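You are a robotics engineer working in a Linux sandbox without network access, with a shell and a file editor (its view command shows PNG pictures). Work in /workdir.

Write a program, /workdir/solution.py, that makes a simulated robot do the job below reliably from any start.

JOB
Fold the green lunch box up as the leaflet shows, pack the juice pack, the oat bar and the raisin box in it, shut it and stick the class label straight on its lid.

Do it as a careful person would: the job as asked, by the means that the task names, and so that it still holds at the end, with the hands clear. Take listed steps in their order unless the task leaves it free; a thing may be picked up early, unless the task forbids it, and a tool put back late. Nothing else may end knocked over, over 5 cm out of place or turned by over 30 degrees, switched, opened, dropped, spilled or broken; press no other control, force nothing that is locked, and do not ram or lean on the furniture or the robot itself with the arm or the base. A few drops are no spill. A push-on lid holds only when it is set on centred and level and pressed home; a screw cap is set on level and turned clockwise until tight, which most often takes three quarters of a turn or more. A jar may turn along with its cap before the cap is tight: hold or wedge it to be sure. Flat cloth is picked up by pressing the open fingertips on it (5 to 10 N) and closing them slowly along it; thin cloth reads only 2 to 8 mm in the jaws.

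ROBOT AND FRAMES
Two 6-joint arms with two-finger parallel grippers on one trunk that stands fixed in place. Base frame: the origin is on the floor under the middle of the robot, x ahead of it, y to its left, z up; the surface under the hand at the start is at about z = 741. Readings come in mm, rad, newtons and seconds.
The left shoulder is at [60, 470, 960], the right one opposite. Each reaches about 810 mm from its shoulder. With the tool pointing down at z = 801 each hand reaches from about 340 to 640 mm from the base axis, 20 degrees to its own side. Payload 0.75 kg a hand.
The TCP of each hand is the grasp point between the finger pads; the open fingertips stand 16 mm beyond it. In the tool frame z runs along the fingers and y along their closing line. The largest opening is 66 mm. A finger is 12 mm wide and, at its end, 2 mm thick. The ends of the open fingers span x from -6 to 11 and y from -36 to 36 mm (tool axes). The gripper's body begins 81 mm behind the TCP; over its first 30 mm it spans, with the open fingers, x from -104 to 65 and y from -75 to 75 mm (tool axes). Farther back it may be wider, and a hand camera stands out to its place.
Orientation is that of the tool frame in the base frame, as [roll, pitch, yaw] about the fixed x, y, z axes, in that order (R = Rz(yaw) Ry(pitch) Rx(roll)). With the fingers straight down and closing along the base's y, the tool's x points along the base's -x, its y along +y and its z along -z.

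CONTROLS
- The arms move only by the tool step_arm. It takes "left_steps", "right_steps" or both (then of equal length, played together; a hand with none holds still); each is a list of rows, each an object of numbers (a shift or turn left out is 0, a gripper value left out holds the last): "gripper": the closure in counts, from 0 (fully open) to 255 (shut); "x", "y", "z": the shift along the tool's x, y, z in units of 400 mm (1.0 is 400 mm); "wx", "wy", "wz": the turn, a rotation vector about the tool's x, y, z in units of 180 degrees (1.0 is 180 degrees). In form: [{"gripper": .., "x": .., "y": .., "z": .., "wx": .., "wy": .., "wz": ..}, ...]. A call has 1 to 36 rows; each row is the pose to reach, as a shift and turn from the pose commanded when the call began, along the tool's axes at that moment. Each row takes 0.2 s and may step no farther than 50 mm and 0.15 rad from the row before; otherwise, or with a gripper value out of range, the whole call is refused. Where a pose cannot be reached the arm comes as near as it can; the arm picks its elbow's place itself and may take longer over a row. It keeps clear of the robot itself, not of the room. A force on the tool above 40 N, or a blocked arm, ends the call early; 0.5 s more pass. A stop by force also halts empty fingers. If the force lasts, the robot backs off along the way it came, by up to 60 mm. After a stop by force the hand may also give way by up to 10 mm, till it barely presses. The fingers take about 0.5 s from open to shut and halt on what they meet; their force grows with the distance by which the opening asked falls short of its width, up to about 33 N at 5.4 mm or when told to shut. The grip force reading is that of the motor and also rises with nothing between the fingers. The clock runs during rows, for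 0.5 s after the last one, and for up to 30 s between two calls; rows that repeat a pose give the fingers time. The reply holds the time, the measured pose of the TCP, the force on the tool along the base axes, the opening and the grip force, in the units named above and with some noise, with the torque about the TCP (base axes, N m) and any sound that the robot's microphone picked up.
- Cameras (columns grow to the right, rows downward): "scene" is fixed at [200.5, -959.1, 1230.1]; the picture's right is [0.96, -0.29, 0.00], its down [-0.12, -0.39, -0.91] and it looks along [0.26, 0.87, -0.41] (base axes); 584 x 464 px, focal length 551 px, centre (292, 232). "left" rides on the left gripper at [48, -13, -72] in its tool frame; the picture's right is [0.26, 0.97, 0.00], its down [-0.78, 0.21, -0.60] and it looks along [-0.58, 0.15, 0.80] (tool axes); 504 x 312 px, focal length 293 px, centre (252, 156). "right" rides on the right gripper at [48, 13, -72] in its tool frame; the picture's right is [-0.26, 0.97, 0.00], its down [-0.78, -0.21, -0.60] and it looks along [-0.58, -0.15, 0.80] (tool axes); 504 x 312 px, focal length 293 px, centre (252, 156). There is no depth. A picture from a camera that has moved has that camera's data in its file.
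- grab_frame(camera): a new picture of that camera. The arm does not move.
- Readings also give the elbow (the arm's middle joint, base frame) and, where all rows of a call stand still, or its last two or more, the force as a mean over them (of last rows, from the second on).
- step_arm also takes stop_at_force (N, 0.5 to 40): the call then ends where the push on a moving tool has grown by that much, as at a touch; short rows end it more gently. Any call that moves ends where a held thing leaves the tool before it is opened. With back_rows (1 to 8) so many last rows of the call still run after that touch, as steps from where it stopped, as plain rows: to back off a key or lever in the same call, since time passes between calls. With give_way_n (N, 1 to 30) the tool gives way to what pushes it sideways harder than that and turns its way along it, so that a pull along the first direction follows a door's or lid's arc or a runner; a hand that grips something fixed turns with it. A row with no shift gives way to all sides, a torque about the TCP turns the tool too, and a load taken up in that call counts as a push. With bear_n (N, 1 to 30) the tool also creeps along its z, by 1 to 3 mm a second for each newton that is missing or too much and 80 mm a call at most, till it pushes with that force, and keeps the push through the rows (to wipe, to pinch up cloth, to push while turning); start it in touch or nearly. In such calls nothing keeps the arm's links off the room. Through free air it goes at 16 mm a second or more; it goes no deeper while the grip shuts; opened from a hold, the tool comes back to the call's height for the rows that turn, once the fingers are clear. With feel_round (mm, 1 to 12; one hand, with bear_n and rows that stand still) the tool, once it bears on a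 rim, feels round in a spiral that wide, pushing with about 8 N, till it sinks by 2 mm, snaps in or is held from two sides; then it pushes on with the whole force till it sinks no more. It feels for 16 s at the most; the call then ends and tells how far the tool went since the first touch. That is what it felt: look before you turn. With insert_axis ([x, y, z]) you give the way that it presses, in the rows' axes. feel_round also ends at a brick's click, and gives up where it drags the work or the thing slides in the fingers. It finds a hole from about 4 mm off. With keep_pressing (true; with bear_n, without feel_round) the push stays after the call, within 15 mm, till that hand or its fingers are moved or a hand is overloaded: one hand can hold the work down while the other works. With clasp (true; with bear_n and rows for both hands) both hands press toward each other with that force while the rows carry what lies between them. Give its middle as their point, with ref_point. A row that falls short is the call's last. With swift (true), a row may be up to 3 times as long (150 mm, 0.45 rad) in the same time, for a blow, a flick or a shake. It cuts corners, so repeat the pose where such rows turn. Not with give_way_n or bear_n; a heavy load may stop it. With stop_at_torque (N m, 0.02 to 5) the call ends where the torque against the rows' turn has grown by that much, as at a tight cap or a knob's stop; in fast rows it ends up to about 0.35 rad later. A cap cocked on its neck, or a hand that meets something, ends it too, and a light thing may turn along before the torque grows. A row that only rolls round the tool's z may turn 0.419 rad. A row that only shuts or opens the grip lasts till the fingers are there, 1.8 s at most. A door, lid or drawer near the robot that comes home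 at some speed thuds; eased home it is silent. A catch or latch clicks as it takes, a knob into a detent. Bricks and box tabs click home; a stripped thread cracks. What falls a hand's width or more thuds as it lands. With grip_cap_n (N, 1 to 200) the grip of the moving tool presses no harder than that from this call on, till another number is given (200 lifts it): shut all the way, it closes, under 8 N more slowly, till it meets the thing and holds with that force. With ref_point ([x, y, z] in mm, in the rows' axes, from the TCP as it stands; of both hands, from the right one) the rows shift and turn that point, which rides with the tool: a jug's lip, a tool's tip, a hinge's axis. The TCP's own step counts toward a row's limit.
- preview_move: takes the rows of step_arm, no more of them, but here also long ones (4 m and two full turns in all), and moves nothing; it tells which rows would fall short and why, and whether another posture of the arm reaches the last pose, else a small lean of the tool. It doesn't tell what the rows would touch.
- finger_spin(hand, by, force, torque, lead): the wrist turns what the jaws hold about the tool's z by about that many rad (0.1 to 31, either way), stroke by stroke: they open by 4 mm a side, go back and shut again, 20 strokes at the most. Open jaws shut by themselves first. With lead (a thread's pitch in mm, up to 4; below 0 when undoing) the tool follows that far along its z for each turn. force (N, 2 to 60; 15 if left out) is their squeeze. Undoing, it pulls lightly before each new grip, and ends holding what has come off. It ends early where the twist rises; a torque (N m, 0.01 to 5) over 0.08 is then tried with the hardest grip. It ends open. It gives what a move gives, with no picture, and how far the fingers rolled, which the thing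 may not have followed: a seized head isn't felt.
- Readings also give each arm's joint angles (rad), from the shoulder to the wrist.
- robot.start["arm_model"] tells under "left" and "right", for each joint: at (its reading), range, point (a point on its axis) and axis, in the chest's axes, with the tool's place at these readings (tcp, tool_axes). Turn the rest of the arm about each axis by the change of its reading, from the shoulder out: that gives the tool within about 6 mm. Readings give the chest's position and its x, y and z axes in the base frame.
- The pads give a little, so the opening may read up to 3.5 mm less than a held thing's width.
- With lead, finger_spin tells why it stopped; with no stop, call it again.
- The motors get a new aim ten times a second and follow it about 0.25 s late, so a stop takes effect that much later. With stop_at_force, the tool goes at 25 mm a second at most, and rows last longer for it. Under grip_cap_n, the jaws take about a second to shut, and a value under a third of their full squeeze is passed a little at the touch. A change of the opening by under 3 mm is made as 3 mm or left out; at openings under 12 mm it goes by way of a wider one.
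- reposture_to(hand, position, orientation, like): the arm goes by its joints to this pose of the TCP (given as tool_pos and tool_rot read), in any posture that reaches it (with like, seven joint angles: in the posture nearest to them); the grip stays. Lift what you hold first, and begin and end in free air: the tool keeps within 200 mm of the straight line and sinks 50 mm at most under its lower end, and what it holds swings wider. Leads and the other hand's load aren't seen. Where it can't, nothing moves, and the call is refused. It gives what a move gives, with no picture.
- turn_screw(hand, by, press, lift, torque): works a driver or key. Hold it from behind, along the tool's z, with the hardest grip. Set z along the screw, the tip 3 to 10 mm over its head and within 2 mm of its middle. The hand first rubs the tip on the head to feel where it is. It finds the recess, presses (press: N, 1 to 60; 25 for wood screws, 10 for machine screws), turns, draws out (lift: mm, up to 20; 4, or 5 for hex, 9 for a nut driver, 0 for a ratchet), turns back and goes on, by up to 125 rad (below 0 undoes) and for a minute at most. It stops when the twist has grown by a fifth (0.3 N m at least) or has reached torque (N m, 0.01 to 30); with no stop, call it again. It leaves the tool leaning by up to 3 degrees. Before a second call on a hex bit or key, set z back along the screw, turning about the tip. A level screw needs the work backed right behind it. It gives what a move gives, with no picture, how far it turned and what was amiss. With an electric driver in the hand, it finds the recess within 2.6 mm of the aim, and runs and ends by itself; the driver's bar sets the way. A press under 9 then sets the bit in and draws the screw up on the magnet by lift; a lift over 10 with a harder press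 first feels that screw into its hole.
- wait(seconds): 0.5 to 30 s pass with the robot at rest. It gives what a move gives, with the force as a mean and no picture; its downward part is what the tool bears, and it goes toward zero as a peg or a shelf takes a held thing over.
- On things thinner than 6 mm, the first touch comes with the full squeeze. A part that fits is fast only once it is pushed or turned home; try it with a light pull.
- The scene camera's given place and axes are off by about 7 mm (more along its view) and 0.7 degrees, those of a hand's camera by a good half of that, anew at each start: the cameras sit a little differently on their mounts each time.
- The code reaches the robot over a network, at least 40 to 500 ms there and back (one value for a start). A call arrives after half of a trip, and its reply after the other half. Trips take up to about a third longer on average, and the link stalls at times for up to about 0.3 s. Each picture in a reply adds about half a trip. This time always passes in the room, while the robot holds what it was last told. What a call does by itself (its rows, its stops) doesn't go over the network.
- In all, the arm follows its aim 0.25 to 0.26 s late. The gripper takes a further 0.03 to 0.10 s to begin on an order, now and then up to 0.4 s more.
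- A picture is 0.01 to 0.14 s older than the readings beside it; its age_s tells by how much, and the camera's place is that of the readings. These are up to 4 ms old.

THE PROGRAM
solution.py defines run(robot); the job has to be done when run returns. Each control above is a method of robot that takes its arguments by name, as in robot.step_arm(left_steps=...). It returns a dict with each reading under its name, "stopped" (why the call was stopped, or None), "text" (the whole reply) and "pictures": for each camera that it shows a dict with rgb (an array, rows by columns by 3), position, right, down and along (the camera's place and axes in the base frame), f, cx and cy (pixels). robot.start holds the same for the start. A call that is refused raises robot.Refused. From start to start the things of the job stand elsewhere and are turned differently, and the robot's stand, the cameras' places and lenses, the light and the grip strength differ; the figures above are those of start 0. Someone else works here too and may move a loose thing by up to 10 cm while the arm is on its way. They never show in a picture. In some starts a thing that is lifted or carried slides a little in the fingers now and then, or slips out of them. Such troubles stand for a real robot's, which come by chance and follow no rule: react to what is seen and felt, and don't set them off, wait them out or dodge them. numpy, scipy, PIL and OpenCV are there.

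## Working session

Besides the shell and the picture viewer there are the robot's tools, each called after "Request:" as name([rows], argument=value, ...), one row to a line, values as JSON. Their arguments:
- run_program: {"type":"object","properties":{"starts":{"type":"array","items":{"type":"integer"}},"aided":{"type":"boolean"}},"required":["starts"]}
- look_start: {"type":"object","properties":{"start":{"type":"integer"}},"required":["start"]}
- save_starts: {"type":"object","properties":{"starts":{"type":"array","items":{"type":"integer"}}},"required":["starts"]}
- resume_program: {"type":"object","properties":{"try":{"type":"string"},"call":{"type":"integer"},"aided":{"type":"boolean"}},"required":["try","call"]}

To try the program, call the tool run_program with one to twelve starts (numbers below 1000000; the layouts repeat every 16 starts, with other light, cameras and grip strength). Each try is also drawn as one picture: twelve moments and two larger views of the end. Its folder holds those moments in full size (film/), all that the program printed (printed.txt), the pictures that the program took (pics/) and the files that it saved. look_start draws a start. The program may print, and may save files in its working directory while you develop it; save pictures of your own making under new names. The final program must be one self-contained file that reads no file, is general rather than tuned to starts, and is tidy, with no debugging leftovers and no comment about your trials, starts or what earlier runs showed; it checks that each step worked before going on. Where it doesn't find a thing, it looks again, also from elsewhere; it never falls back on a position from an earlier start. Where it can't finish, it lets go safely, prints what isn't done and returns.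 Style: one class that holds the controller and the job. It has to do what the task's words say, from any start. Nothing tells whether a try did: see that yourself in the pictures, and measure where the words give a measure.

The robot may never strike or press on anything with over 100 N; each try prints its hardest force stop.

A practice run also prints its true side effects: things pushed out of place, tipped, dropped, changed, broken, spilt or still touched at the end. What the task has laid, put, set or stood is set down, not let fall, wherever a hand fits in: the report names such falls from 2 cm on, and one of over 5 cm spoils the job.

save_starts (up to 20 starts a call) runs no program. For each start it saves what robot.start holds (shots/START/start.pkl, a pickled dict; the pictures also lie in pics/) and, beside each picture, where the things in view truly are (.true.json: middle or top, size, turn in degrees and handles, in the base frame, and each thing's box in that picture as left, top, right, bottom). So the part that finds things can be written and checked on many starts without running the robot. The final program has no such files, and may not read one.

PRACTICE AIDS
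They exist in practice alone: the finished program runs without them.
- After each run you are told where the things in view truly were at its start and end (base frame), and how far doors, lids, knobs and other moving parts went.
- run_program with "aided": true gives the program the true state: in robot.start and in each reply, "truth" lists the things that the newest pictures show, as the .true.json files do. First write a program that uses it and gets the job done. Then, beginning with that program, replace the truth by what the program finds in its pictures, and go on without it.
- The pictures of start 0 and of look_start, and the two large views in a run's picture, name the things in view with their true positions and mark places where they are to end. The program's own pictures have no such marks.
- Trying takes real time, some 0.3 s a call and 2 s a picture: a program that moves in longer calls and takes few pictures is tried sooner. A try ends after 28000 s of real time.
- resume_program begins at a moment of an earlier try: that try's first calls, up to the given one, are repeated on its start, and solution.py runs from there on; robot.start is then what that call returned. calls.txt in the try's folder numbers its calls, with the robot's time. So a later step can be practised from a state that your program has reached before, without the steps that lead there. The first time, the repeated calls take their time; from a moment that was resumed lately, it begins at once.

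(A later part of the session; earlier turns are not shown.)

```bash
cd /workdir && ls dev dev/src && wc -l dev/src/* && cat dev/src/00_head* dev/src/10_arm*
```

```text
dev:
build.py
core.py
dbg.py
det.py
ed.py
fit0.py
fit1.py
fit2.py
fr.py
fr2.py
fr3.py
fr4.py
fr5.py
harness.py
hull.py
last_test.py
lay.py
lib0.py
lib1.py
lib2.py
mall.sh
mock.py
mont.py
o.sh
off.py
ov.py
show.sh
src
src_v1
top.py

dev/src:
00_head.py
10_arm.py
20_world.py
30_sight.py
40_plan.py
50_survey.py
60_fold.py
70_pack.py
80_shut.py
90_label.py
95_job.py
   232 dev/src/00_head.py
   180 dev/src/10_arm.py
   116 dev/src/20_world.py
   245 dev/src/30_sight.py
   264 dev/src/40_plan.py
   193 dev/src/50_survey.py
   334 dev/src/60_fold.py
   146 dev/src/70_pack.py
    66 dev/src/80_shut.py
    83 dev/src/90_label.py
    39 dev/src/95_job.py
  1898 total
"""Folds the lunch box, packs it, shuts it and labels it.

Lengths are in mm, joint angles in rad, all other angles in degrees; poses are 4x4 matrices.
The box frame lies under the middle of the floor: x along the long side, y toward the lid, z up.
"""
import contextlib
import itertools
from collections import Counter, namedtuple
from types import SimpleNamespace

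import cv2
import numpy as np
from numpy.linalg import inv, norm
from scipy.ndimage import distance_transform_edt
from scipy.optimize import least_squares
from scipy.sparse import csgraph, csr_matrix
from scipy.spatial import ConvexHull, cKDTree
from scipy.spatial.transform import Rotation

X, Y, Z = np.eye(3)
ORIGIN = np.zeros(3)


def vec(*values):
    return np.array(values, float)


def unit(v):
    return v / np.maximum(norm(v, axis=-1, keepdims=True), 1e-12)


def sin(degrees):
    return np.sin(np.radians(degrees))


def cos(degrees):
    return np.cos(np.radians(degrees))


def polar(radius, degrees):
    return radius * vec(cos(degrees), sin(degrees))


def wrap(angle, period=360):
    return (angle + period / 2) % period - period / 2


def bearing(v):
    return np.degrees(np.arctan2(v[1], v[0]))


def shift(v):
    pose = np.eye(4)
    pose[:3, 3] = v
    return pose


def turn(axis, degrees=1.0, about=ORIGIN):
    pose = np.eye(4)
    pose[:3, :3] = cv2.Rodrigues(np.radians(degrees) * axis)[0]
    pose[:3, 3] = about - pose[:3, :3] @ about
    return pose


def frame(origin, z, y):
    """The pose with this origin and z axis whose y axis is as near to y as can be."""
    z = unit(z)
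    y = unit(y - z * (y @ z))
    pose = shift(origin)
    pose[:3, :3] = np.c_[np.cross(y, z), y, z]
    return pose


def apply(pose, points):
    return points @ pose[:3, :3].T + pose[:3, 3]


def standing(places, height):
    """The level poses at places (x, y, yaw)."""
    poses = np.tile(np.eye(4), (len(places), 1, 1))
    poses[:, :2, 0], poses[:, :2, 1] = polar(1, places[:, 2]).T, polar(1, places[:, 2] + 90).T
    poses[:, :2, 3], poses[:, 2, 3] = places[:, :2], height
    return poses


def turn_between(a, b):
    """Rotation vector (degrees, in the axes of a) that takes pose a to pose b."""
    return np.degrees(cv2.Rodrigues(a[:3, :3].T @ b[:3, :3])[0].ravel())


def blend(a, b, share):
    pose = a @ turn(turn_between(a, b), share)
    pose[:3, 3] += share * (b[:3, 3] - a[:3, 3])
    return pose


def corners(xs, ys, zs):
    return np.array(list(itertools.product(xs, ys, zs)), float)


def spread(low, high, spacing):
    return np.linspace(low, high, int(np.ceil(abs(high - low) / spacing)) + 1)


def through(*keys, spacing=6.0):
    """Rows of numbers that run through the key rows in even steps."""
    keys = np.array(keys, float)
    return np.vstack([keys[:1]] + [np.linspace(a, b, int(np.abs(b - a).max() / spacing) + 2)[1:] for a, b in zip(keys, keys[1:])])


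def thinned(points, spacing):
    return points[np.unique(np.round(points / spacing) @ (1e8, 1e4, 1), return_index=True)[1]]


def solid(points, spacing=12.0):
    """A convex body: its corners, its bounding planes and a cloud of points on its surface."""
    hull = ConvexHull(points)
    cloud = []
    for a, b, c in points[hull.simplices]:
        n = int(np.ceil(max(norm(b - a), norm(c - a), norm(c - b)) / spacing))
        i, j = np.triu_indices(n + 1)
        cloud.append(a + np.outer(i, b - a) / n + np.outer(n - j, c - a) / n)
    return SimpleNamespace(corners=points, planes=np.unique(hull.equations.round(3), axis=0),
                           cloud=thinned(np.vstack([points] + cloud), 0.7 * spacing))


def choices(**options):
    """All combinations of the options, those of the earliest values first."""
    picks = sorted(itertools.product(*(range(len(v)) for v in options.values())), key=sum)
    return [{name: values[i] for (name, values), i in zip(options.items(), pick)} for pick in picks]


# The arms.
HANDS = ('left', 'right')
SHOULDER = {'left': vec(60.1, 470, 960.1), 'right': vec(60.1, -470, 960.1)}
JOINT_SIGN = {'left': vec(-1, 1, 1, -1, 1, -1), 'right': np.ones(6)}
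UPPER_ARM, ELBOW_OFFSET, FOREARM, HAND = 305.8, 0.1962, 300.0, 199.8
JOINT_LOW = vec(-2.2, -1.7, 0.42, -2.98, -1.77, -2.98)
JOINT_HIGH = vec(2.2, 1.2, 3.0, 2.98, 2.15, 2.98)
SOFTNESS = vec(0, 2.89, 2.03, 15, 10, 40) / 1e6
JOINT_AXES = (2, 1, 1, 2, 1, 2)
PARKED = vec(0, -0.9, 2.45, 0, 1.0, 0)
OPEN = 66.0
TIP = vec(2.5, 0, 16)
GENTLE_GRIP, FULL_GRIP = 5.5, 200
MOUNT = {hand: turn(Z, skew) @ frame(vec(50, 0, -73), vec(-0.597, 0, 0.802), -X) for hand, skew in zip(HANDS, (-15, 15))}

# The blank, lying flat: panel -> (parent, direction away from the crease, crease's distance, outline for x >= 0).
CARD = 3.0
LID_TOP = 60.0
SETTING_TIME = 8
MIDDLE_PANELS = {
    'floor': (None, Y, 0, [(97, -54), (97, 54)]),
    'front': ('floor', -Y, 54, [(0, -101), (5.5, -102.5), (9.5, -106.5), (11, -112.7), (96.5, -112.7), (96.5, -54)]),
    'back': ('floor', Y, 54, [(96.5, 54), (96.5, 113.3)]),
    'lid': ('back', Y, 112, [(88.5, 112), (88.5, 218.5)]),
    'flap': ('lid', Y, 216.5, [(82.8, 216.5), (82.6, 254.1), (77, 264.9), (65.8, 271.3)]),
}
SIDE_PANELS = {
    'front ear': ('front', X, 95, [(95, -110.6), (120.7, -109.1), (145.7, -95), (145.8, -61.5), (141, -56.7), (95, -58.1)]),
    'back ear': ('back', X, 95, [(95, 58.1), (141, 56.7), (145.8, 61.5), (145.7, 95), (120.7, 109.1), (95, 110.6)]),
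    'outer': ('floor', X, 98.2, [(98.2, -56), (158, -55.3), (158, 55.3), (98.2, 56)]),
    'top': ('outer', X, 156.2, [(156.2, -51.5), (163, -51.3), (163, 51.3), (156.2, 51.5)]),
    'inner': ('top', X, 163, [(163, -51.3), (221, -48.2), (221, 48.2), (163, 51.3)]),
    'wing': ('lid', X, 87, [(87, 115.1), (102.1, 120.5), (112.3, 128), (122.8, 139), (136.9, 160.6), (136.9, 194.8), (87, 212.7)]),
}
SIDES = {'left': -1, 'right': 1}
INNER, OUTER = 1, -1

# The food: size, and the hue (degrees) of the wrapper.
FOOD = {'juice pack': (vec(45, 78, 30), 26), 'raisin box': (vec(42, 60, 18), 274), 'oat bar': (vec(32, 84, 17), 217)}

# The label lies on the feeder, its header toward +y; the leaflet leans back toward +x.
LABEL = corners((-30, 30), (-40, 40), (0,))
HEADER = corners((-30, 30), (17, 40), (0,))
FEEDER = corners((-60, 60), (-17, 102), (-75, 0))
LEAFLET = np.array([(0, 190, 0), (0, -190, 0), (155, -190, 268), (155, 190, 268)], float)

# The estimate: the box's place on the table, its creases, then a block of errors for each camera.
BOX_X, BOX_Y, TABLE, YAW, TIPPED = range(5)
PLACE = [BOX_X, BOX_Y, YAW]
CREASES = slice(5, 21)
BLOCK = {'left': 21, 'right': 34, 'scene': 47}
STATES = 60

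# A stroke of one hand. plan(**variant) gives its legs, each a list of (pose, opening) waypoints, and act(legs, **variant)
# runs them. The hand may meet the moving panels and the things it is touching; the points in support must lie on the table,
# and those in swept must be free for the card to pass (both in the box frame). Its subject is looked at once more before it begins.
# It can be made only where the stroke that it comes after can be made too.
Stroke = namedtuple('Stroke', 'name plan act variants moving touching support swept hands subject after',
                    defaults=((), (), ORIGIN[None], ORIGIN[None], HANDS, 'box', None))


class Setback(Exception):
    """A step did not go as it should."""


class Slipped(Setback):
    """What the fingers held has left them."""


class LunchBoxJob:
    """The controller of both arms, what is known of the scene, and the steps of the job."""

    def __init__(self, robot):
        self.robot = robot
        self.reply = robot.start
        self.random = np.random.default_rng(0)
        self.aim = {hand: self.read_joints(hand) for hand in HANDS}
        self.command = {hand: self.read_pose(hand) for hand in HANDS}
        self.friction = {hand: np.zeros(6) for hand in HANDS}
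        self.opening = {hand: OPEN for hand in HANDS}
        self.hand = 'left'
        self.workers = list(HANDS)
        self.load, self.put_back = [], None
        self.push = 0.0
        self.adrift = set()
        self.clicks = 0
        self.done = set()
        self.tries = Counter()
        self.build_robot()
        self.build_blank()
        self.things = {}
        self.middle, self.on_table, self.table = None, [], None
        self.packed = {}
        self.casts = {camera: [] for camera in BLOCK}
        self.state = np.zeros(STATES)
        self.state[TABLE] = 741
        arm = [2.0] * 6 + [0.4] * 3 + [3.0] * 3 + [0.7]
        scene = [1e-3] * 6 + [0.7] * 3 + [6.0, 6.0, 12.0, 0.7]
        self.covariance = np.diag(np.r_[30, 30, 8, 8, 0.01, [0.3] * 16, arm, arm, scene] ** 2)

    # ---- Kinematics and motion ----

    @staticmethod
    def links(hand, q):
        """Poses of the waist, upper arm, forearm, rolled forearm, wrist and tool."""
        q = np.degrees(q)
        offset = np.degrees(ELBOW_OFFSET)
        waist = shift(SHOULDER[hand]) @ turn(Z, q[0])
        upper = waist @ turn(Y, q[1] + offset)
        fore = upper @ shift(UPPER_ARM * Z) @ turn(Y, q[2] - offset)
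        rolled = fore @ shift(FOREARM * Z) @ turn(Z, q[3])
        wrist = rolled @ turn(Y, q[4])
        return waist, upper, fore, rolled, wrist, wrist @ shift(HAND * Z) @ turn(Z, q[5])

    def forward(self, hand, q):
        return self.links(hand, q)[-1]

    @staticmethod
    def inverse(hand, poses, bend):
        """Joint angles for each pose, with the wrist bent down (bend = 1) or up (-1)."""
        poses = np.asarray(poses)
        x, y, z = np.moveaxis(poses[..., :3, 3] - HAND * poses[..., :3, 2] - SHOULDER[hand], -1, 0)
        waist = np.arctan2(y, x)
        elbow = np.arccos(np.clip((x * x + y * y + z * z - UPPER_ARM ** 2 - FOREARM ** 2) / (2 * UPPER_ARM * FOREARM), -1, 1))
        shoulder = np.arctan2(np.hypot(x, y), z) - np.arctan2(FOREARM * np.sin(elbow), UPPER_ARM + FOREARM * np.cos(elbow))
        x, y, z = np.moveaxis(poses[..., :3, :3], (-2, -1), (0, 1))
        x, y = x * np.cos(waist) + y * np.sin(waist), y * np.cos(waist) - x * np.sin(waist)
        x, z = x * np.cos(shoulder + elbow) - z * np.sin(shoulder + elbow), z * np.cos(shoulder + elbow) + x * np.sin(shoulder + elbow)
        return np.stack([waist, shoulder - ELBOW_OFFSET, elbow + ELBOW_OFFSET, np.arctan2(bend * y[2], bend * x[2]),
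                         bend * np.arccos(np.clip(z[2], -1, 1)), np.arctan2(bend * z[1], -bend * z[0])], -1)

    @staticmethod
    def joint_room(qs):
        """How far (rad) a run of postures keeps from the joints' ends, from a straight wrist and from a jump."""
        room = np.minimum(np.minimum(qs - JOINT_LOW, JOINT_HIGH - qs), np.abs(qs[..., 4:5]) - 0.2).min((-2, -1))
        return np.minimum(room, 0.8 - np.abs(np.diff(qs, axis=-2)).max((-2, -1), initial=0))

    @staticmethod
    def lag(q, direction):
        """How far the soft joints stay behind their aim, by friction and by the arm's weight."""
        _, upper, fore, rolled, _, tool = LunchBoxJob.links('left', np.r_[0, q[1:]])
        hand = np.cross(tool[:3, :3] @ vec(-10, 0, 85), -0.00736 * Z)
        elbow = hand[1] + 0.01128 * (rolled[0, 3] - fore[0, 3])
        shoulder = elbow + 0.0207 * (fore[0, 3] - upper[0, 3])
        sag = vec(0, 2.89 * shoulder, 2.03 * elbow, 15 * hand @ fore[:3, 2], 10 * hand @ rolled[:3, 1], 40 * hand @ tool[:3, 2])
        return (direction * vec(2.5, 3.6 + 1.5 * abs(shoulder), 5.5, 2.5, 4, 2.5) - sag) / 1000

    def offsets(self, hand):
        """The true joint angles less their readings."""
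        return np.radians(self.state[BLOCK[hand]:BLOCK[hand] + 6])

    def read_pose(self, hand):
        pose = shift(self.reply[hand + '_tool_pos'])
        pose[:3, :3] = Rotation.from_euler('xyz', self.reply[hand + '_tool_rot']).as_matrix()
        return pose

    def read_joints(self, hand):
        return np.delete(np.array(self.reply[hand + '_joint angles'], float), 2) * JOINT_SIGN[hand]

    def posture(self, hand):
        return self.read_joints(hand) + self.offsets(hand)

    def tool(self):
        """Where the working hand truly is."""
        return self.forward(self.hand, self.posture(self.hand))

    def width(self):
        return self.reply[self.hand + '_gripper_width']

    def note(self, reply):
        self.reply = reply
        self.clicks += sum(line.count('click') for line in reply['text'].splitlines() if line.startswith('heard'))

    def reposture(self, hand, q):
        pose = self.forward(hand, q)
        self.note(self.robot.reposture_to(
            hand=hand, position=pose[:3, 3].tolist(), like=np.insert(q * JOINT_SIGN[hand], 2, 0).tolist(),
            orientation=Rotation.from_matrix(pose[:3, :3]).as_euler('xyz').tolist()))
        self.command[hand], self.aim[hand] = pose, self.read_joints(hand)
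        self.adrift.discard(hand)

    def drive(self, hand, qs, openings, **options):
        """Runs a hand through postures (as read), one a row, aiming ahead by the joints' lag."""
        poses = []
        for q in qs:
            self.friction[hand] = np.clip(self.friction[hand] + (q - self.aim[hand]) / 0.001, -1, 1)
            self.aim[hand] = q
            poses.append(self.forward(hand, q + self.lag(q, self.friction[hand])))
        poses, openings = self.rows([(self.command[hand], self.opening[hand])] + list(zip(poses, openings)),
                                    *(1 + 2 * options.get('swift', False)) * vec(49, 8.4))
        openings = self.in_steps(self.opening[hand], openings)
        for first in range(0, len(poses), 36):
            base, rows = self.command[hand], []
            for pose, opening in zip(poses[first:first + 36], openings[first:]):
                values = np.r_[apply(inv(base), pose[:3, 3]) / 400, turn_between(base, pose) / 180,
                               np.clip(255 * (1 - opening / OPEN), 0, 255)]
                rows.append(dict(zip(('x', 'y', 'z', 'wx', 'wy', 'wz', 'gripper'), values.tolist())))
            self.note(self.robot.step_arm(**{hand + '_steps': rows}, **options))
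            self.command[hand], self.opening[hand] = pose, opening
            if self.reply['stopped']:
                self.command[hand], self.aim[hand] = self.read_pose(hand), self.read_joints(hand)
                self.push = 0.0
                self.adrift.add(hand)
                raise (Slipped if 'left the tool' in self.reply['stopped'] else Setback)(self.reply['stopped'])

    @staticmethod
    def rows(waypoints, stride=32.0, swing=6.0):
        """Cuts the way between (pose, opening) waypoints into rows; the first waypoint is left out."""
        poses, openings = [], []
        for (a, wide_a), (b, wide_b) in zip(waypoints, waypoints[1:]):
            n = int(np.ceil(max(norm(b[:3, 3] - a[:3, 3]) / stride, norm(turn_between(a, b)) / swing,
                                abs(wide_b - wide_a) / min(stride, 22), 0.01)))
            for share in np.arange(1, n + 1) / n:
                poses.append(blend(a, b, share))
                openings.append(wide_a + share * (wide_b - wide_a))
        return poses, openings

    def move(self, waypoints, stride=32.0, swing=6.0, dwell=0, push=0.0, **options):
        """Moves the working hand through (true pose, opening) waypoints; by the last it presses down with push (N)."""
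        hand = self.hand
        q = self.aim[hand] + self.offsets(hand)
        q -= self.push * self.give(q)
        poses, openings = self.rows([(self.forward(hand, q), self.opening[hand])] + list(waypoints), stride, swing)
        qs = self.inverse(hand, poses + poses[-1:] * dwell, np.sign(q[4]))
        if self.joint_room(np.vstack([q, qs])) < -0.1:
            raise Setback('the hand cannot follow the way')
        qs += [force * self.give(q) for q, force in zip(qs, np.linspace(push and self.push, push, len(qs) + 1)[1:])]
        self.push = push
        self.drive(hand, qs - self.offsets(hand), openings + openings[-1:] * dwell, **options)

    def insist(self, waypoints, **how):
        """A move in which card may slide out from between the fingers."""
        for waypoint in waypoints:
            for _ in range(6):
                with contextlib.suppress(Slipped):
                    self.move([waypoint], **how)
                    break

    def settle(self, waypoint, tolerance=1.0):
        """Takes out what is left of the servo error at a waypoint in free air."""
        for _ in range(4):
            if np.abs(apply(self.tool(), TIP) - apply(waypoint[0], TIP)).max() < tolerance:
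                return
            self.aim[self.hand] = self.read_joints(self.hand)
            self.move([waypoint])

    def give(self, q):
        """How far the joints yield to one newton on the fingertips from below."""
        links = self.links(self.hand, q)
        tip = apply(links[-1], TIP)
        return SOFTNESS * [np.cross(tip - link[:3, 3], -Z) @ link[:3, axis] for link, axis in zip(links, JOINT_AXES)]

    @staticmethod
    def in_steps(present, openings):
        """The gripper makes no change under 3 mm, so it is led to its last opening in larger ones."""
        result = [openings[-1]]
        for opening in openings[-2::-1]:
            change = opening - result[0]
            result.insert(0, result[0] if abs(change) < 1.7 else result[0] + np.sign(change) * max(abs(change), 3.3))
        for i, opening in enumerate(result):
            if abs(opening - present) >= 3 or opening in (0, OPEN):
                break
            result[i] = present
        return result

    def bear_down(self, waypoints, most, **how):
        """A move against springy card, with as much push (N) as it takes to keep the fingertips at their height."""
        for waypoint in waypoints:
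            push = self.push
            self.insist([waypoint], push=push, **how)
            q = self.posture(self.hand)
            height, lowered = (apply(self.forward(self.hand, q + force * self.give(q)), TIP)[2] for force in (0, 1))
            miss = height - apply(waypoint[0], TIP)[2]
            wanted = np.clip(push + miss / (height - lowered), 0, most)
            if abs(miss) > 2.5 and wanted != push:
                self.insist([waypoint], push=wanted)

    def wait(self, seconds):
        self.note(self.robot.wait(seconds=seconds))
```

```bash
cd /workdir && cat dev/src/20_world* dev/src/30_sight*
```

```text
    # ---- The shapes of the robot, the box and the other things ----

    def build_robot(self):
        finger = np.vstack([corners((-2.4, 7.4), (0, 2), (16,)), corners((-26, 38), (5, 27), (-42, -70))])
        self.fingers = {side: solid(finger * vec(1, side, 1)) for side in (-1, 1)}
        self.gripper = [solid(corners((-22, 28), (-75, 75), (-100, -68))),
                        solid(corners((-40, 30), (-32, 32), (-200, -95))),
                        solid(np.array([(x, y, z) for y in (-24, 24) for x, z in
                                        ((-40, -136), (-40, -118), (-63, -96), (-105, -113), (-94, -138))], float))]
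        self.lens = {hand: solid(corners((33, 65), (y - 14, y + 14), (-92, -64))) for hand, y in zip(HANDS, (-13, 13))}
        self.upper_arm = solid(corners((-65, 35), (-40, 40), (140, UPPER_ARM + 25)), 25)
        self.forearm = solid(corners((-28, 28), (-36, 36), (-FOREARM, 22)), 25)
        self.plate = solid(corners((-100, 172), (-592, 592), (790, 836)), 18)
        self.pedestal = solid(corners((-75, 75), (-75, 75), (-125, 20)), 25)

    def build_blank(self):
        self.panels = {}
        for name, (parent, out, distance, half) in MIDDLE_PANELS.items():
            self.add_panel(name, parent, out, distance, half + [(-x, y) for x, y in half[::-1] if x])
        for side, sign in SIDES.items():
            for name, (parent, out, distance, outline) in SIDE_PANELS.items():
                parent = parent if parent in MIDDLE_PANELS else f'{side} {parent}'
                self.add_panel(f'{side} {name}', parent, sign * out, distance, [(sign * x, y) for x, y in outline[::sign]])
        for name, panel in self.panels.items():
            joined = [other for key, other in self.panels.items() if key == panel.parent or other.parent == name]
            panel.cut = np.array([all(cv2.pointPolygonTest(other.outline, tuple(point[:2]), False) < 0 for other in joined)
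                                  for point in panel.rim + 2.5 * panel.outward])

    def add_panel(self, name, parent, out, distance, outline):
        flat = np.c_[outline, np.zeros(len(outline))]
        rim, outward = [], []
        for a, b in zip(flat, np.roll(flat, -1, axis=0)):
            for share in spread(0, 1, 5 / norm(b - a))[1:-1]:
                rim.append(a + share * (b - a))
                outward.append(np.cross(unit(b - a), Z))
        index = CREASES.start + len(self.panels) - 1
        self.panels[name] = SimpleNamespace(
            parent=parent, index=index, chain=self.panels[parent].chain + [index] if parent else [],
            out=out, axis=np.cross(out, Z), pivot=out * distance + CARD / 2 * Z, length=(flat @ out).max() - distance,
            outline=np.float32(outline), rim=np.array(rim), outward=np.array(outward),
            body=solid(np.vstack([flat, flat + CARD * Z]), 10))

    def angle(self, name):
        return self.state[self.panels[name].index]

    def bent(self, angles):
        """The estimate with some creases at other angles."""
        state = self.state.copy()
        for name, angle in angles.items():
            state[self.panels[name].index] = angle
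        return state

    def panel_poses(self, state=None):
        """For each panel, the pose that takes it from the flat blank to where it is."""
        state = self.state if state is None else state
        poses = {}
        for name, panel in self.panels.items():
            if panel.parent:
                poses[name] = poses[panel.parent] @ turn(panel.axis, state[panel.index], panel.pivot)
            else:
                poses[name] = self.footing(state) @ turn(-X, state[TIPPED], self.panels['back'].pivot)
        return poses

    def footing(self, state=None):
        """The box frame as it is with the floor on the table."""
        state = self.state if state is None else state
        return shift(state[:3]) @ turn(Z, state[YAW])

    def box_bodies(self, state=None, without=()):
        return [(self.panels[name].body, pose) for name, pose in self.panel_poses(state).items() if name not in without]

    def hand_bodies(self, hand, tool):
        return [(body, tool) for body in [self.lens[hand]] + self.gripper]

    def finger_bodies(self, tool, opening):
        return [(body, tool @ shift(side * opening / 2 * Y)) for side, body in self.fingers.items()]

    def arm_bodies(self, hand, q, opening=None):
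        """The lens, the gripper and the arm, and with an opening the fingers and their load too."""
        _, upper, _, rolled, _, tool = self.links(hand, q)
        bodies = self.hand_bodies(hand, tool) + [(self.forearm, rolled), (self.upper_arm, upper)]
        if opening is not None:
            bodies += self.finger_bodies(tool, opening) + [(body, tool @ pose) for body, pose in self.load if hand == self.hand]
        return bodies

    def room_bodies(self, without=()):
        """The robot's stand and all things but the box."""
        return [(self.plate, np.eye(4))] + [(thing.body, thing.pose) for name, thing in self.things.items() if name not in without]

    @staticmethod
    def cloud(bodies):
        return np.vstack([np.zeros((0, 3))] + [apply(pose, body.cloud) for body, pose in bodies])

    @staticmethod
    def gap(bodies, points, enough=30.0):
        """The least distance, up to enough, from the points to the bodies; below zero inside them."""
        for body, pose in bodies:
            local = (points - pose[:3, 3]) @ pose[:3, :3]
            near = local[((local > body.corners.min(0) - abs(enough)) & (local < body.corners.max(0) + abs(enough))).all(1)]
            if len(near):
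                enough = min(enough, (near @ body.planes[:, :3].T + body.planes[:, 3]).max(1).min())
        return enough

    @staticmethod
    def hidden(eye, points, bodies, margin=0.0):
        """Which of the points lie behind one of the bodies, grown by a margin."""
        result = np.zeros(len(points), bool)
        for body, pose in bodies:
            normals = body.planes[:, :3] @ pose[:3, :3].T
            height = (normals @ (eye - pose[:3, 3]) + body.planes[:, 3] - margin)[:, None]
            rate = normals @ (points - eye).T
            crossing = -height / np.where(rate == 0, 1e-9, rate)
            enter = np.where(rate < 0, crossing, 0).max(0, initial=0)
            result |= enter < np.where(rate >= 0, crossing, 1).min(0, initial=1)
        return result

    # ---- Seeing: one Kalman estimate of the box, the joint offsets and the cameras' mounts ----

    def snap(self, camera):
        return self.prepare(camera, self.robot.grab_frame(camera=camera)['pictures'][camera])

    def prepare(self, camera, picture):
        """A picture with its colours balanced, and what is needed to draw the scene into it."""
        rgb = cv2.GaussianBlur(np.float32(picture['rgb']), (0, 0), 0.7)
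        grey = rgb[(rgb.min(2) > 50) & (rgb.max(2) < 245) & (rgb[..., 1] < 1.12 * rgb[..., 0]) & (rgb.min(2) > 0.6 * rgb.max(2))]
        if len(grey) > 10000:
            self.casts[camera].append(np.median(grey / grey[:, 1:2], axis=0))
        rgb /= np.median(self.casts[camera] or [np.ones(3)], axis=0)
        red, green, blue = np.moveaxis(rgb, 2, 0)
        excess = np.minimum(green - red, 3 * (green - blue))
        card = np.clip((excess / (green + 8) - 0.06) / 0.28, 0, 1)
        mount = frame(np.array(picture['position'], float), np.array(picture['along']), np.array(picture['down']))
        joints = {hand: self.read_joints(hand) for hand in HANDS}
        if camera in HANDS:
            mount = inv(self.forward(camera, joints[camera])) @ mount
        return SimpleNamespace(
            camera=camera, rgb=rgb, excess=excess, card=card, mount=mount, joints=joints, jitter=np.zeros(6),
            vote=(2 * card - 1) * np.clip((rgb.max(2) - 30) / 25, 0, 1), focal=picture['f'],
            centre=vec(picture['cx'], picture['cy']) - 0.5, widths={hand: self.reply[hand + '_gripper_width'] for hand in HANDS})

    def eye(self, view, state=None):
        """The camera's true pose and focal length."""
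        errors = (self.state if state is None else state)[BLOCK[view.camera]:][:13]
        mount = errors[6:12] + view.jitter
        pose = view.mount @ shift(mount[3:]) @ turn(mount[:3])
        if view.camera in HANDS:
            pose = self.forward(view.camera, view.joints[view.camera] + np.radians(errors[:6])) @ pose
        return pose, view.focal * (1 + errors[12] / 100)

    def project(self, view, points, state=None):
        pose, focal = self.eye(view, state)
        local = (points - pose[:3, 3]) @ pose[:3, :3]
        return view.centre + focal * local[..., :2] / np.maximum(local[..., 2:], 1.0)

    def on_level(self, view, pixels, height):
        """The points at this height that the pixels show."""
        pose, focal = self.eye(view)
        rays = np.insert((pixels - view.centre) / focal, 2, 1, axis=-1) @ pose[:3, :3].T
        return pose[:3, 3] + rays * (height - pose[2, 3]) / np.minimum(rays[..., 2:], -1e-3)

    @staticmethod
    def sample(image, pixels):
        pixels = np.float32(pixels)
        return cv2.remap(image, pixels[..., 0], pixels[..., 1], cv2.INTER_LINEAR)

    @staticmethod
    def in_picture(view, pixels, border=4):
        return ((pixels > border) & (pixels < np.array(view.card.shape[::-1]) - 1 - border)).all(-1)

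    def screened(self, view, points, state=None, without=()):
        """Which points the robot or the other things may hide in this view."""
        state = self.state if state is None else state
        eye = self.eye(view, state)[0][:3, 3]
        result = self.hidden(eye, points, self.room_bodies(without), 4)
        for hand in HANDS:
            q = view.joints[hand] + np.radians(state[BLOCK[hand]:][:6])
            bodies = self.arm_bodies(hand, q, view.widths[hand])
            if hand == view.camera:
                result |= self.hidden(eye, points, bodies[6:], 2.5)
            else:
                result |= self.hidden(eye, points, bodies + [(self.pedestal, shift(SHOULDER[hand]))], 8)
        return result

    def edges(self, view, state, names):
        """Points on those rims of the panels' green faces that stand out, with their pixels and normals in the picture."""
        eye = self.eye(view, state)[0][:3, 3]
        poses = self.panel_poses(state)
        parts = []
        for name in names:
            panel, pose = self.panels[name], poses[name]
            inside = apply(inv(pose), eye)[2] > CARD / 2
            used = panel.cut | (not inside and abs(state[panel.index]) > 45) & (panel.outward @ panel.out < -0.99)
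            outward = panel.outward[used] @ pose[:3, :3].T
            moved_by = np.zeros((used.sum(), STATES))
            moved_by[:, list(range(CREASES.start)) + panel.chain] = 1
            near, far = (apply(pose, panel.rim[used] + face * CARD * Z) for face in (inside, not inside))
            parts.append((near, far, outward, np.cross(outward, pose[:3, 2]), moved_by))
        points, far, outward, along, moved_by = (np.vstack(part) for part in zip(*parts))
        pixels, behind, inner, ahead = self.project(view, np.array([points, far, points - 25 * outward, points + along]), state)
        normals = unit(ahead - pixels)[:, ::-1] * (1, -1)
        depth = ((pixels - inner) * normals).sum(1)
        normals *= np.sign(depth)[:, None]
        distinct = self.sample(self.silhouette(view, state), (pixels + 3.5 * normals)[None])[0] == 0
        distinct |= ((behind - pixels) * normals).sum(1) > 1.2
        kept = np.flatnonzero(distinct & self.in_picture(view, pixels) & (np.abs(depth) > 3) & (norm(points - eye, axis=1) > 45))
        both = np.vstack([points[kept], points[kept] - outward[kept] * 75 / np.abs(depth[kept, None])])
        covered = self.hidden(eye, both + 0.5 * unit(eye - both), self.box_bodies(state)).reshape(2, -1).any(0)
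        kept = kept[~covered & ~self.screened(view, points[kept], state)]
        weights = np.minimum(1, norm(ahead - pixels, axis=1))
        return points[kept], pixels[kept], normals[kept], weights[kept], moved_by[kept]

    def silhouette(self, view, state):
        mask = np.zeros(view.card.shape, np.uint8)
        for body, pose in self.box_bodies(state):
            pixels = np.clip(self.project(view, apply(pose, body.corners), state), -4000, 4000)
            cv2.fillConvexPoly(mask, cv2.convexHull(np.int32(np.round(4 * pixels))), 1, shift=2)
        return mask

    def match(self, view, pixels, normals, scale):
        """How far along each normal the green ends, and how clearly."""
        steps = np.arange(-8, 9)
        lines = pixels[:, None] + scale * steps[:, None] * normals[:, None]
        card = self.sample(view.card, lines)
        drop = (card[:, :-3] + card[:, 1:-2] - card[:, 2:-1] - card[:, 3:]) / 2 * self.in_picture(view, lines[:, 3:], 0)
        places = steps[1:-2] + 0.5
        if scale > 1:
            drop *= self.sample(view.vote, lines)[:, 3:] < -0.5
        best = (drop / (1 + (places / 5) ** 2)).argmax(1)
        offsets = places[best]
        if scale == 1:
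            fall = np.maximum(-np.diff(self.sample(view.excess, lines)), 1e-3) ** 2
            fall *= np.abs(steps[1:] - 0.5 - offsets[:, None]) <= 2
            offsets = (fall * (steps[1:] - 0.5)).sum(1) / fall.sum(1)
        return scale * offsets, drop[np.arange(len(best)), best]

    def twists(self, view, state):
        """For each entry of the estimate and of the view's jitter, the motion (turn, shift) that it stands for."""
        twists = np.zeros((STATES + 6, 6))

        def about(axis, point):
            return np.radians(np.r_[axis, np.cross(point, axis)])

        twists[:3, 3:] = np.eye(3)
        twists[YAW] = about(Z, state[:3])
        for name, pose in self.panel_poses(state).items():
            panel, way = (self.panels['back'], -1) if name == 'floor' else (self.panels[name], 1)
            twists[self.panels[name].index] = about(way * pose[:3, :3] @ panel.axis, apply(pose, panel.pivot))
        first, pose = BLOCK[view.camera], self.eye(view, state)[0]
        if view.camera in HANDS:
            links = self.links(view.camera, view.joints[view.camera] + np.radians(state[first:first + 6]))
            twists[first:first + 6] = [about(link[:3, axis], link[:3, 3]) for link, axis in zip(links, JOINT_AXES)]
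        twists[first + 6:first + 9] = [about(axis, pose[:3, 3]) for axis in pose[:3, :3].T]
        twists[first + 9:first + 12, 3:] = pose[:3, :3].T
        twists[STATES:] = twists[first + 6:first + 12]
        return twists

    def residuals(self, view, state, names, scale):
        """The misfit of the box's edges in pixels, their weights, and how the estimate moves them."""
        points, pixels, normals, weights, moved_by = self.edges(view, state, names)
        if not len(points):
            return np.zeros(0), np.zeros(0), np.zeros((0, STATES + 6))
        offsets, clearness = self.match(view, pixels, normals, scale)
        weights = weights * (clearness > (0.5 if scale > 1 else 0.2))
        if scale > 1:
            weights *= self.sample(self.silhouette(view, state), (pixels + (8 + scale) * normals)[None])[0] == 0
        pose, focal = self.eye(view, state)
        slant = ((pixels - view.centre) * normals).sum(1)
        pull = np.c_[focal * normals, -slant] @ pose[:3, :3].T / ((points - pose[:3, 3]) @ pose[:3, 2])[:, None]
        moved_by[:, CREASES.stop:] = -1
        slopes = np.c_[np.cross(points, pull), pull] @ self.twists(view, state).T * np.c_[moved_by, -np.ones((len(points), 6))]
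        slopes[:, BLOCK[view.camera] + 12] = slant / 100
        return offsets, weights, slopes

    def fit(self, views, state, scales, names):
        """Refines a guess against the views, from coarse to fine, held by what was known before."""
        size = STATES + 6 * len(views)
        known = np.diag(np.r_[np.zeros(STATES), np.tile([0.08] * 3 + [0.4] * 3, len(views)) ** -2.0])
        known[:STATES, :STATES] = inv(self.covariance)
        before, guess = (np.r_[values, np.zeros(size - STATES)] for values in (self.state, state))
        for scale in scales:
            parts = []
            for i, view in enumerate(views):
                own = STATES + 6 * i + np.arange(6)
                view.jitter = guess[own]
                offsets, weights, slopes = self.residuals(view, guess[:STATES], names, scale)
                wide = np.zeros((len(offsets), size))
                wide[:, np.r_[:STATES, own]] = slopes
                parts.append((offsets, weights, wide))
            offsets, weights, slopes = (np.concatenate(part) for part in zip(*parts))
            step = np.zeros(size)
            for tolerance in (4, 2, 1, 1):
                trust = weights / (1 + ((offsets - slopes @ step) / (tolerance * scale)) ** 2) ** 2 / (1.5 * scale) ** 2
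                information = known + slopes.T * trust @ slopes
                step = np.linalg.solve(information, slopes.T @ (trust * offsets) + known @ (before - guess))
            guess = guess + step
        return guess[:STATES], inv(information)[:STATES, :STATES]

    def agreement(self, view, state, names, tolerance=2.5):
        """The length of rim that should show, and how much of it does."""
        _, pixels, normals, weights, _ = self.edges(view, state, names)
        if not len(pixels):
            return np.zeros(2)
        offsets, clearness = self.match(view, pixels, normals, 1)
        weights = weights * (self.sample(view.rgb, (pixels - 3 * normals)[None])[0].max(1) > 35)
        return vec(weights.sum(), weights @ (np.clip(clearness / 0.25, 0, 1) * np.exp(-0.5 * (offsets / tolerance) ** 2)))

    def likeness(self, views, state):
        """How well a guess explains the views, by area and by edges."""
        return sum((view.vote * self.silhouette(view, state)).sum() + self.agreement(view, state, self.panels) @ (-25, 60)
                   for view in views)

    def search(self, views, state, reach, yaws):
        """The place on the table, within reach of the guess, where the box covers most green."""
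        state = state.copy()
        points = apply(inv(self.footing(state)), self.cloud(self.box_bodies(state)))
        points = points[self.random.choice(len(points), 300, replace=False)]
        for span, turns in ((reach, yaws), (reach / 8, np.arange(-8, 9, 2))):
            places = state[:3] + corners(*[np.linspace(-span, span, 25)] * 2, (0,))
            turns = state[YAW] + turns
            scores = np.array([sum(self.sample(view.vote, self.project(view, places[:, None] + apply(turn(Z, yaw), points))).sum(1)
                                   for view in views) for yaw in turns])
            i, j = np.unravel_index(scores.argmax(), scores.shape)
            state[:3], state[YAW] = places[j], turns[i]
        return state

    def direction(self, *names):
        """The change of the estimate in which these creases move together."""
        return np.eye(STATES)[[self.panels[name].index for name in names]].sum(0)

    def loosen(self, slide=6.0, bend=2.0):
        """Allows for what a touch may have done to the box."""
        doubt = np.zeros(STATES)
        doubt[[BOX_X, BOX_Y, YAW]] = slide, slide, slide / 2
        doubt[TIPPED:CREASES.stop] = np.where(np.abs(self.state[TIPPED:CREASES.stop]) > 4, bend, bend / 2)
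        self.covariance += np.diag(doubt ** 2)

    def observe(self, views, doubts=(), scales=(5, 2.5, 1, 1)):
        """Updates the estimate from the views. A doubt is (names of creases, lowest, highest angle) to scan over."""
        moving = {self.panels[name].index for names, _, _ in doubts for name in names}
        steady = [name for name, panel in self.panels.items() if not moving & set(panel.chain)]
        for names, _, _ in doubts:
            self.covariance += 20 ** 2 * np.outer(self.direction(*names), self.direction(*names))
        for lost in (False, True):
            state = self.state
            if lost:
                self.loosen(slide=40)
                state = self.search(views, state, 130, np.arange(-40, 41, 8))
            if doubts:
                state = self.fit(views, state, scales[:-1], steady)[0]
            for names, low, high in list(doubts) * min(len(doubts), 2):
                change = self.direction(*names)
                guesses = [state + change * (angle - state[self.panels[names[0]].index]) for angle in spread(low, high, 3 / len(names))]
                state = max(guesses, key=lambda guess: self.likeness(views, guess))
            state, covariance = self.fit(views, state, scales, self.panels)
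            expected, found = sum(self.agreement(view, state, self.panels) for view in views)
            self.quality = (expected, found)
            if found > max(0.6 * expected, 15):
                self.state, self.covariance = state, covariance
                return True
        return False
```

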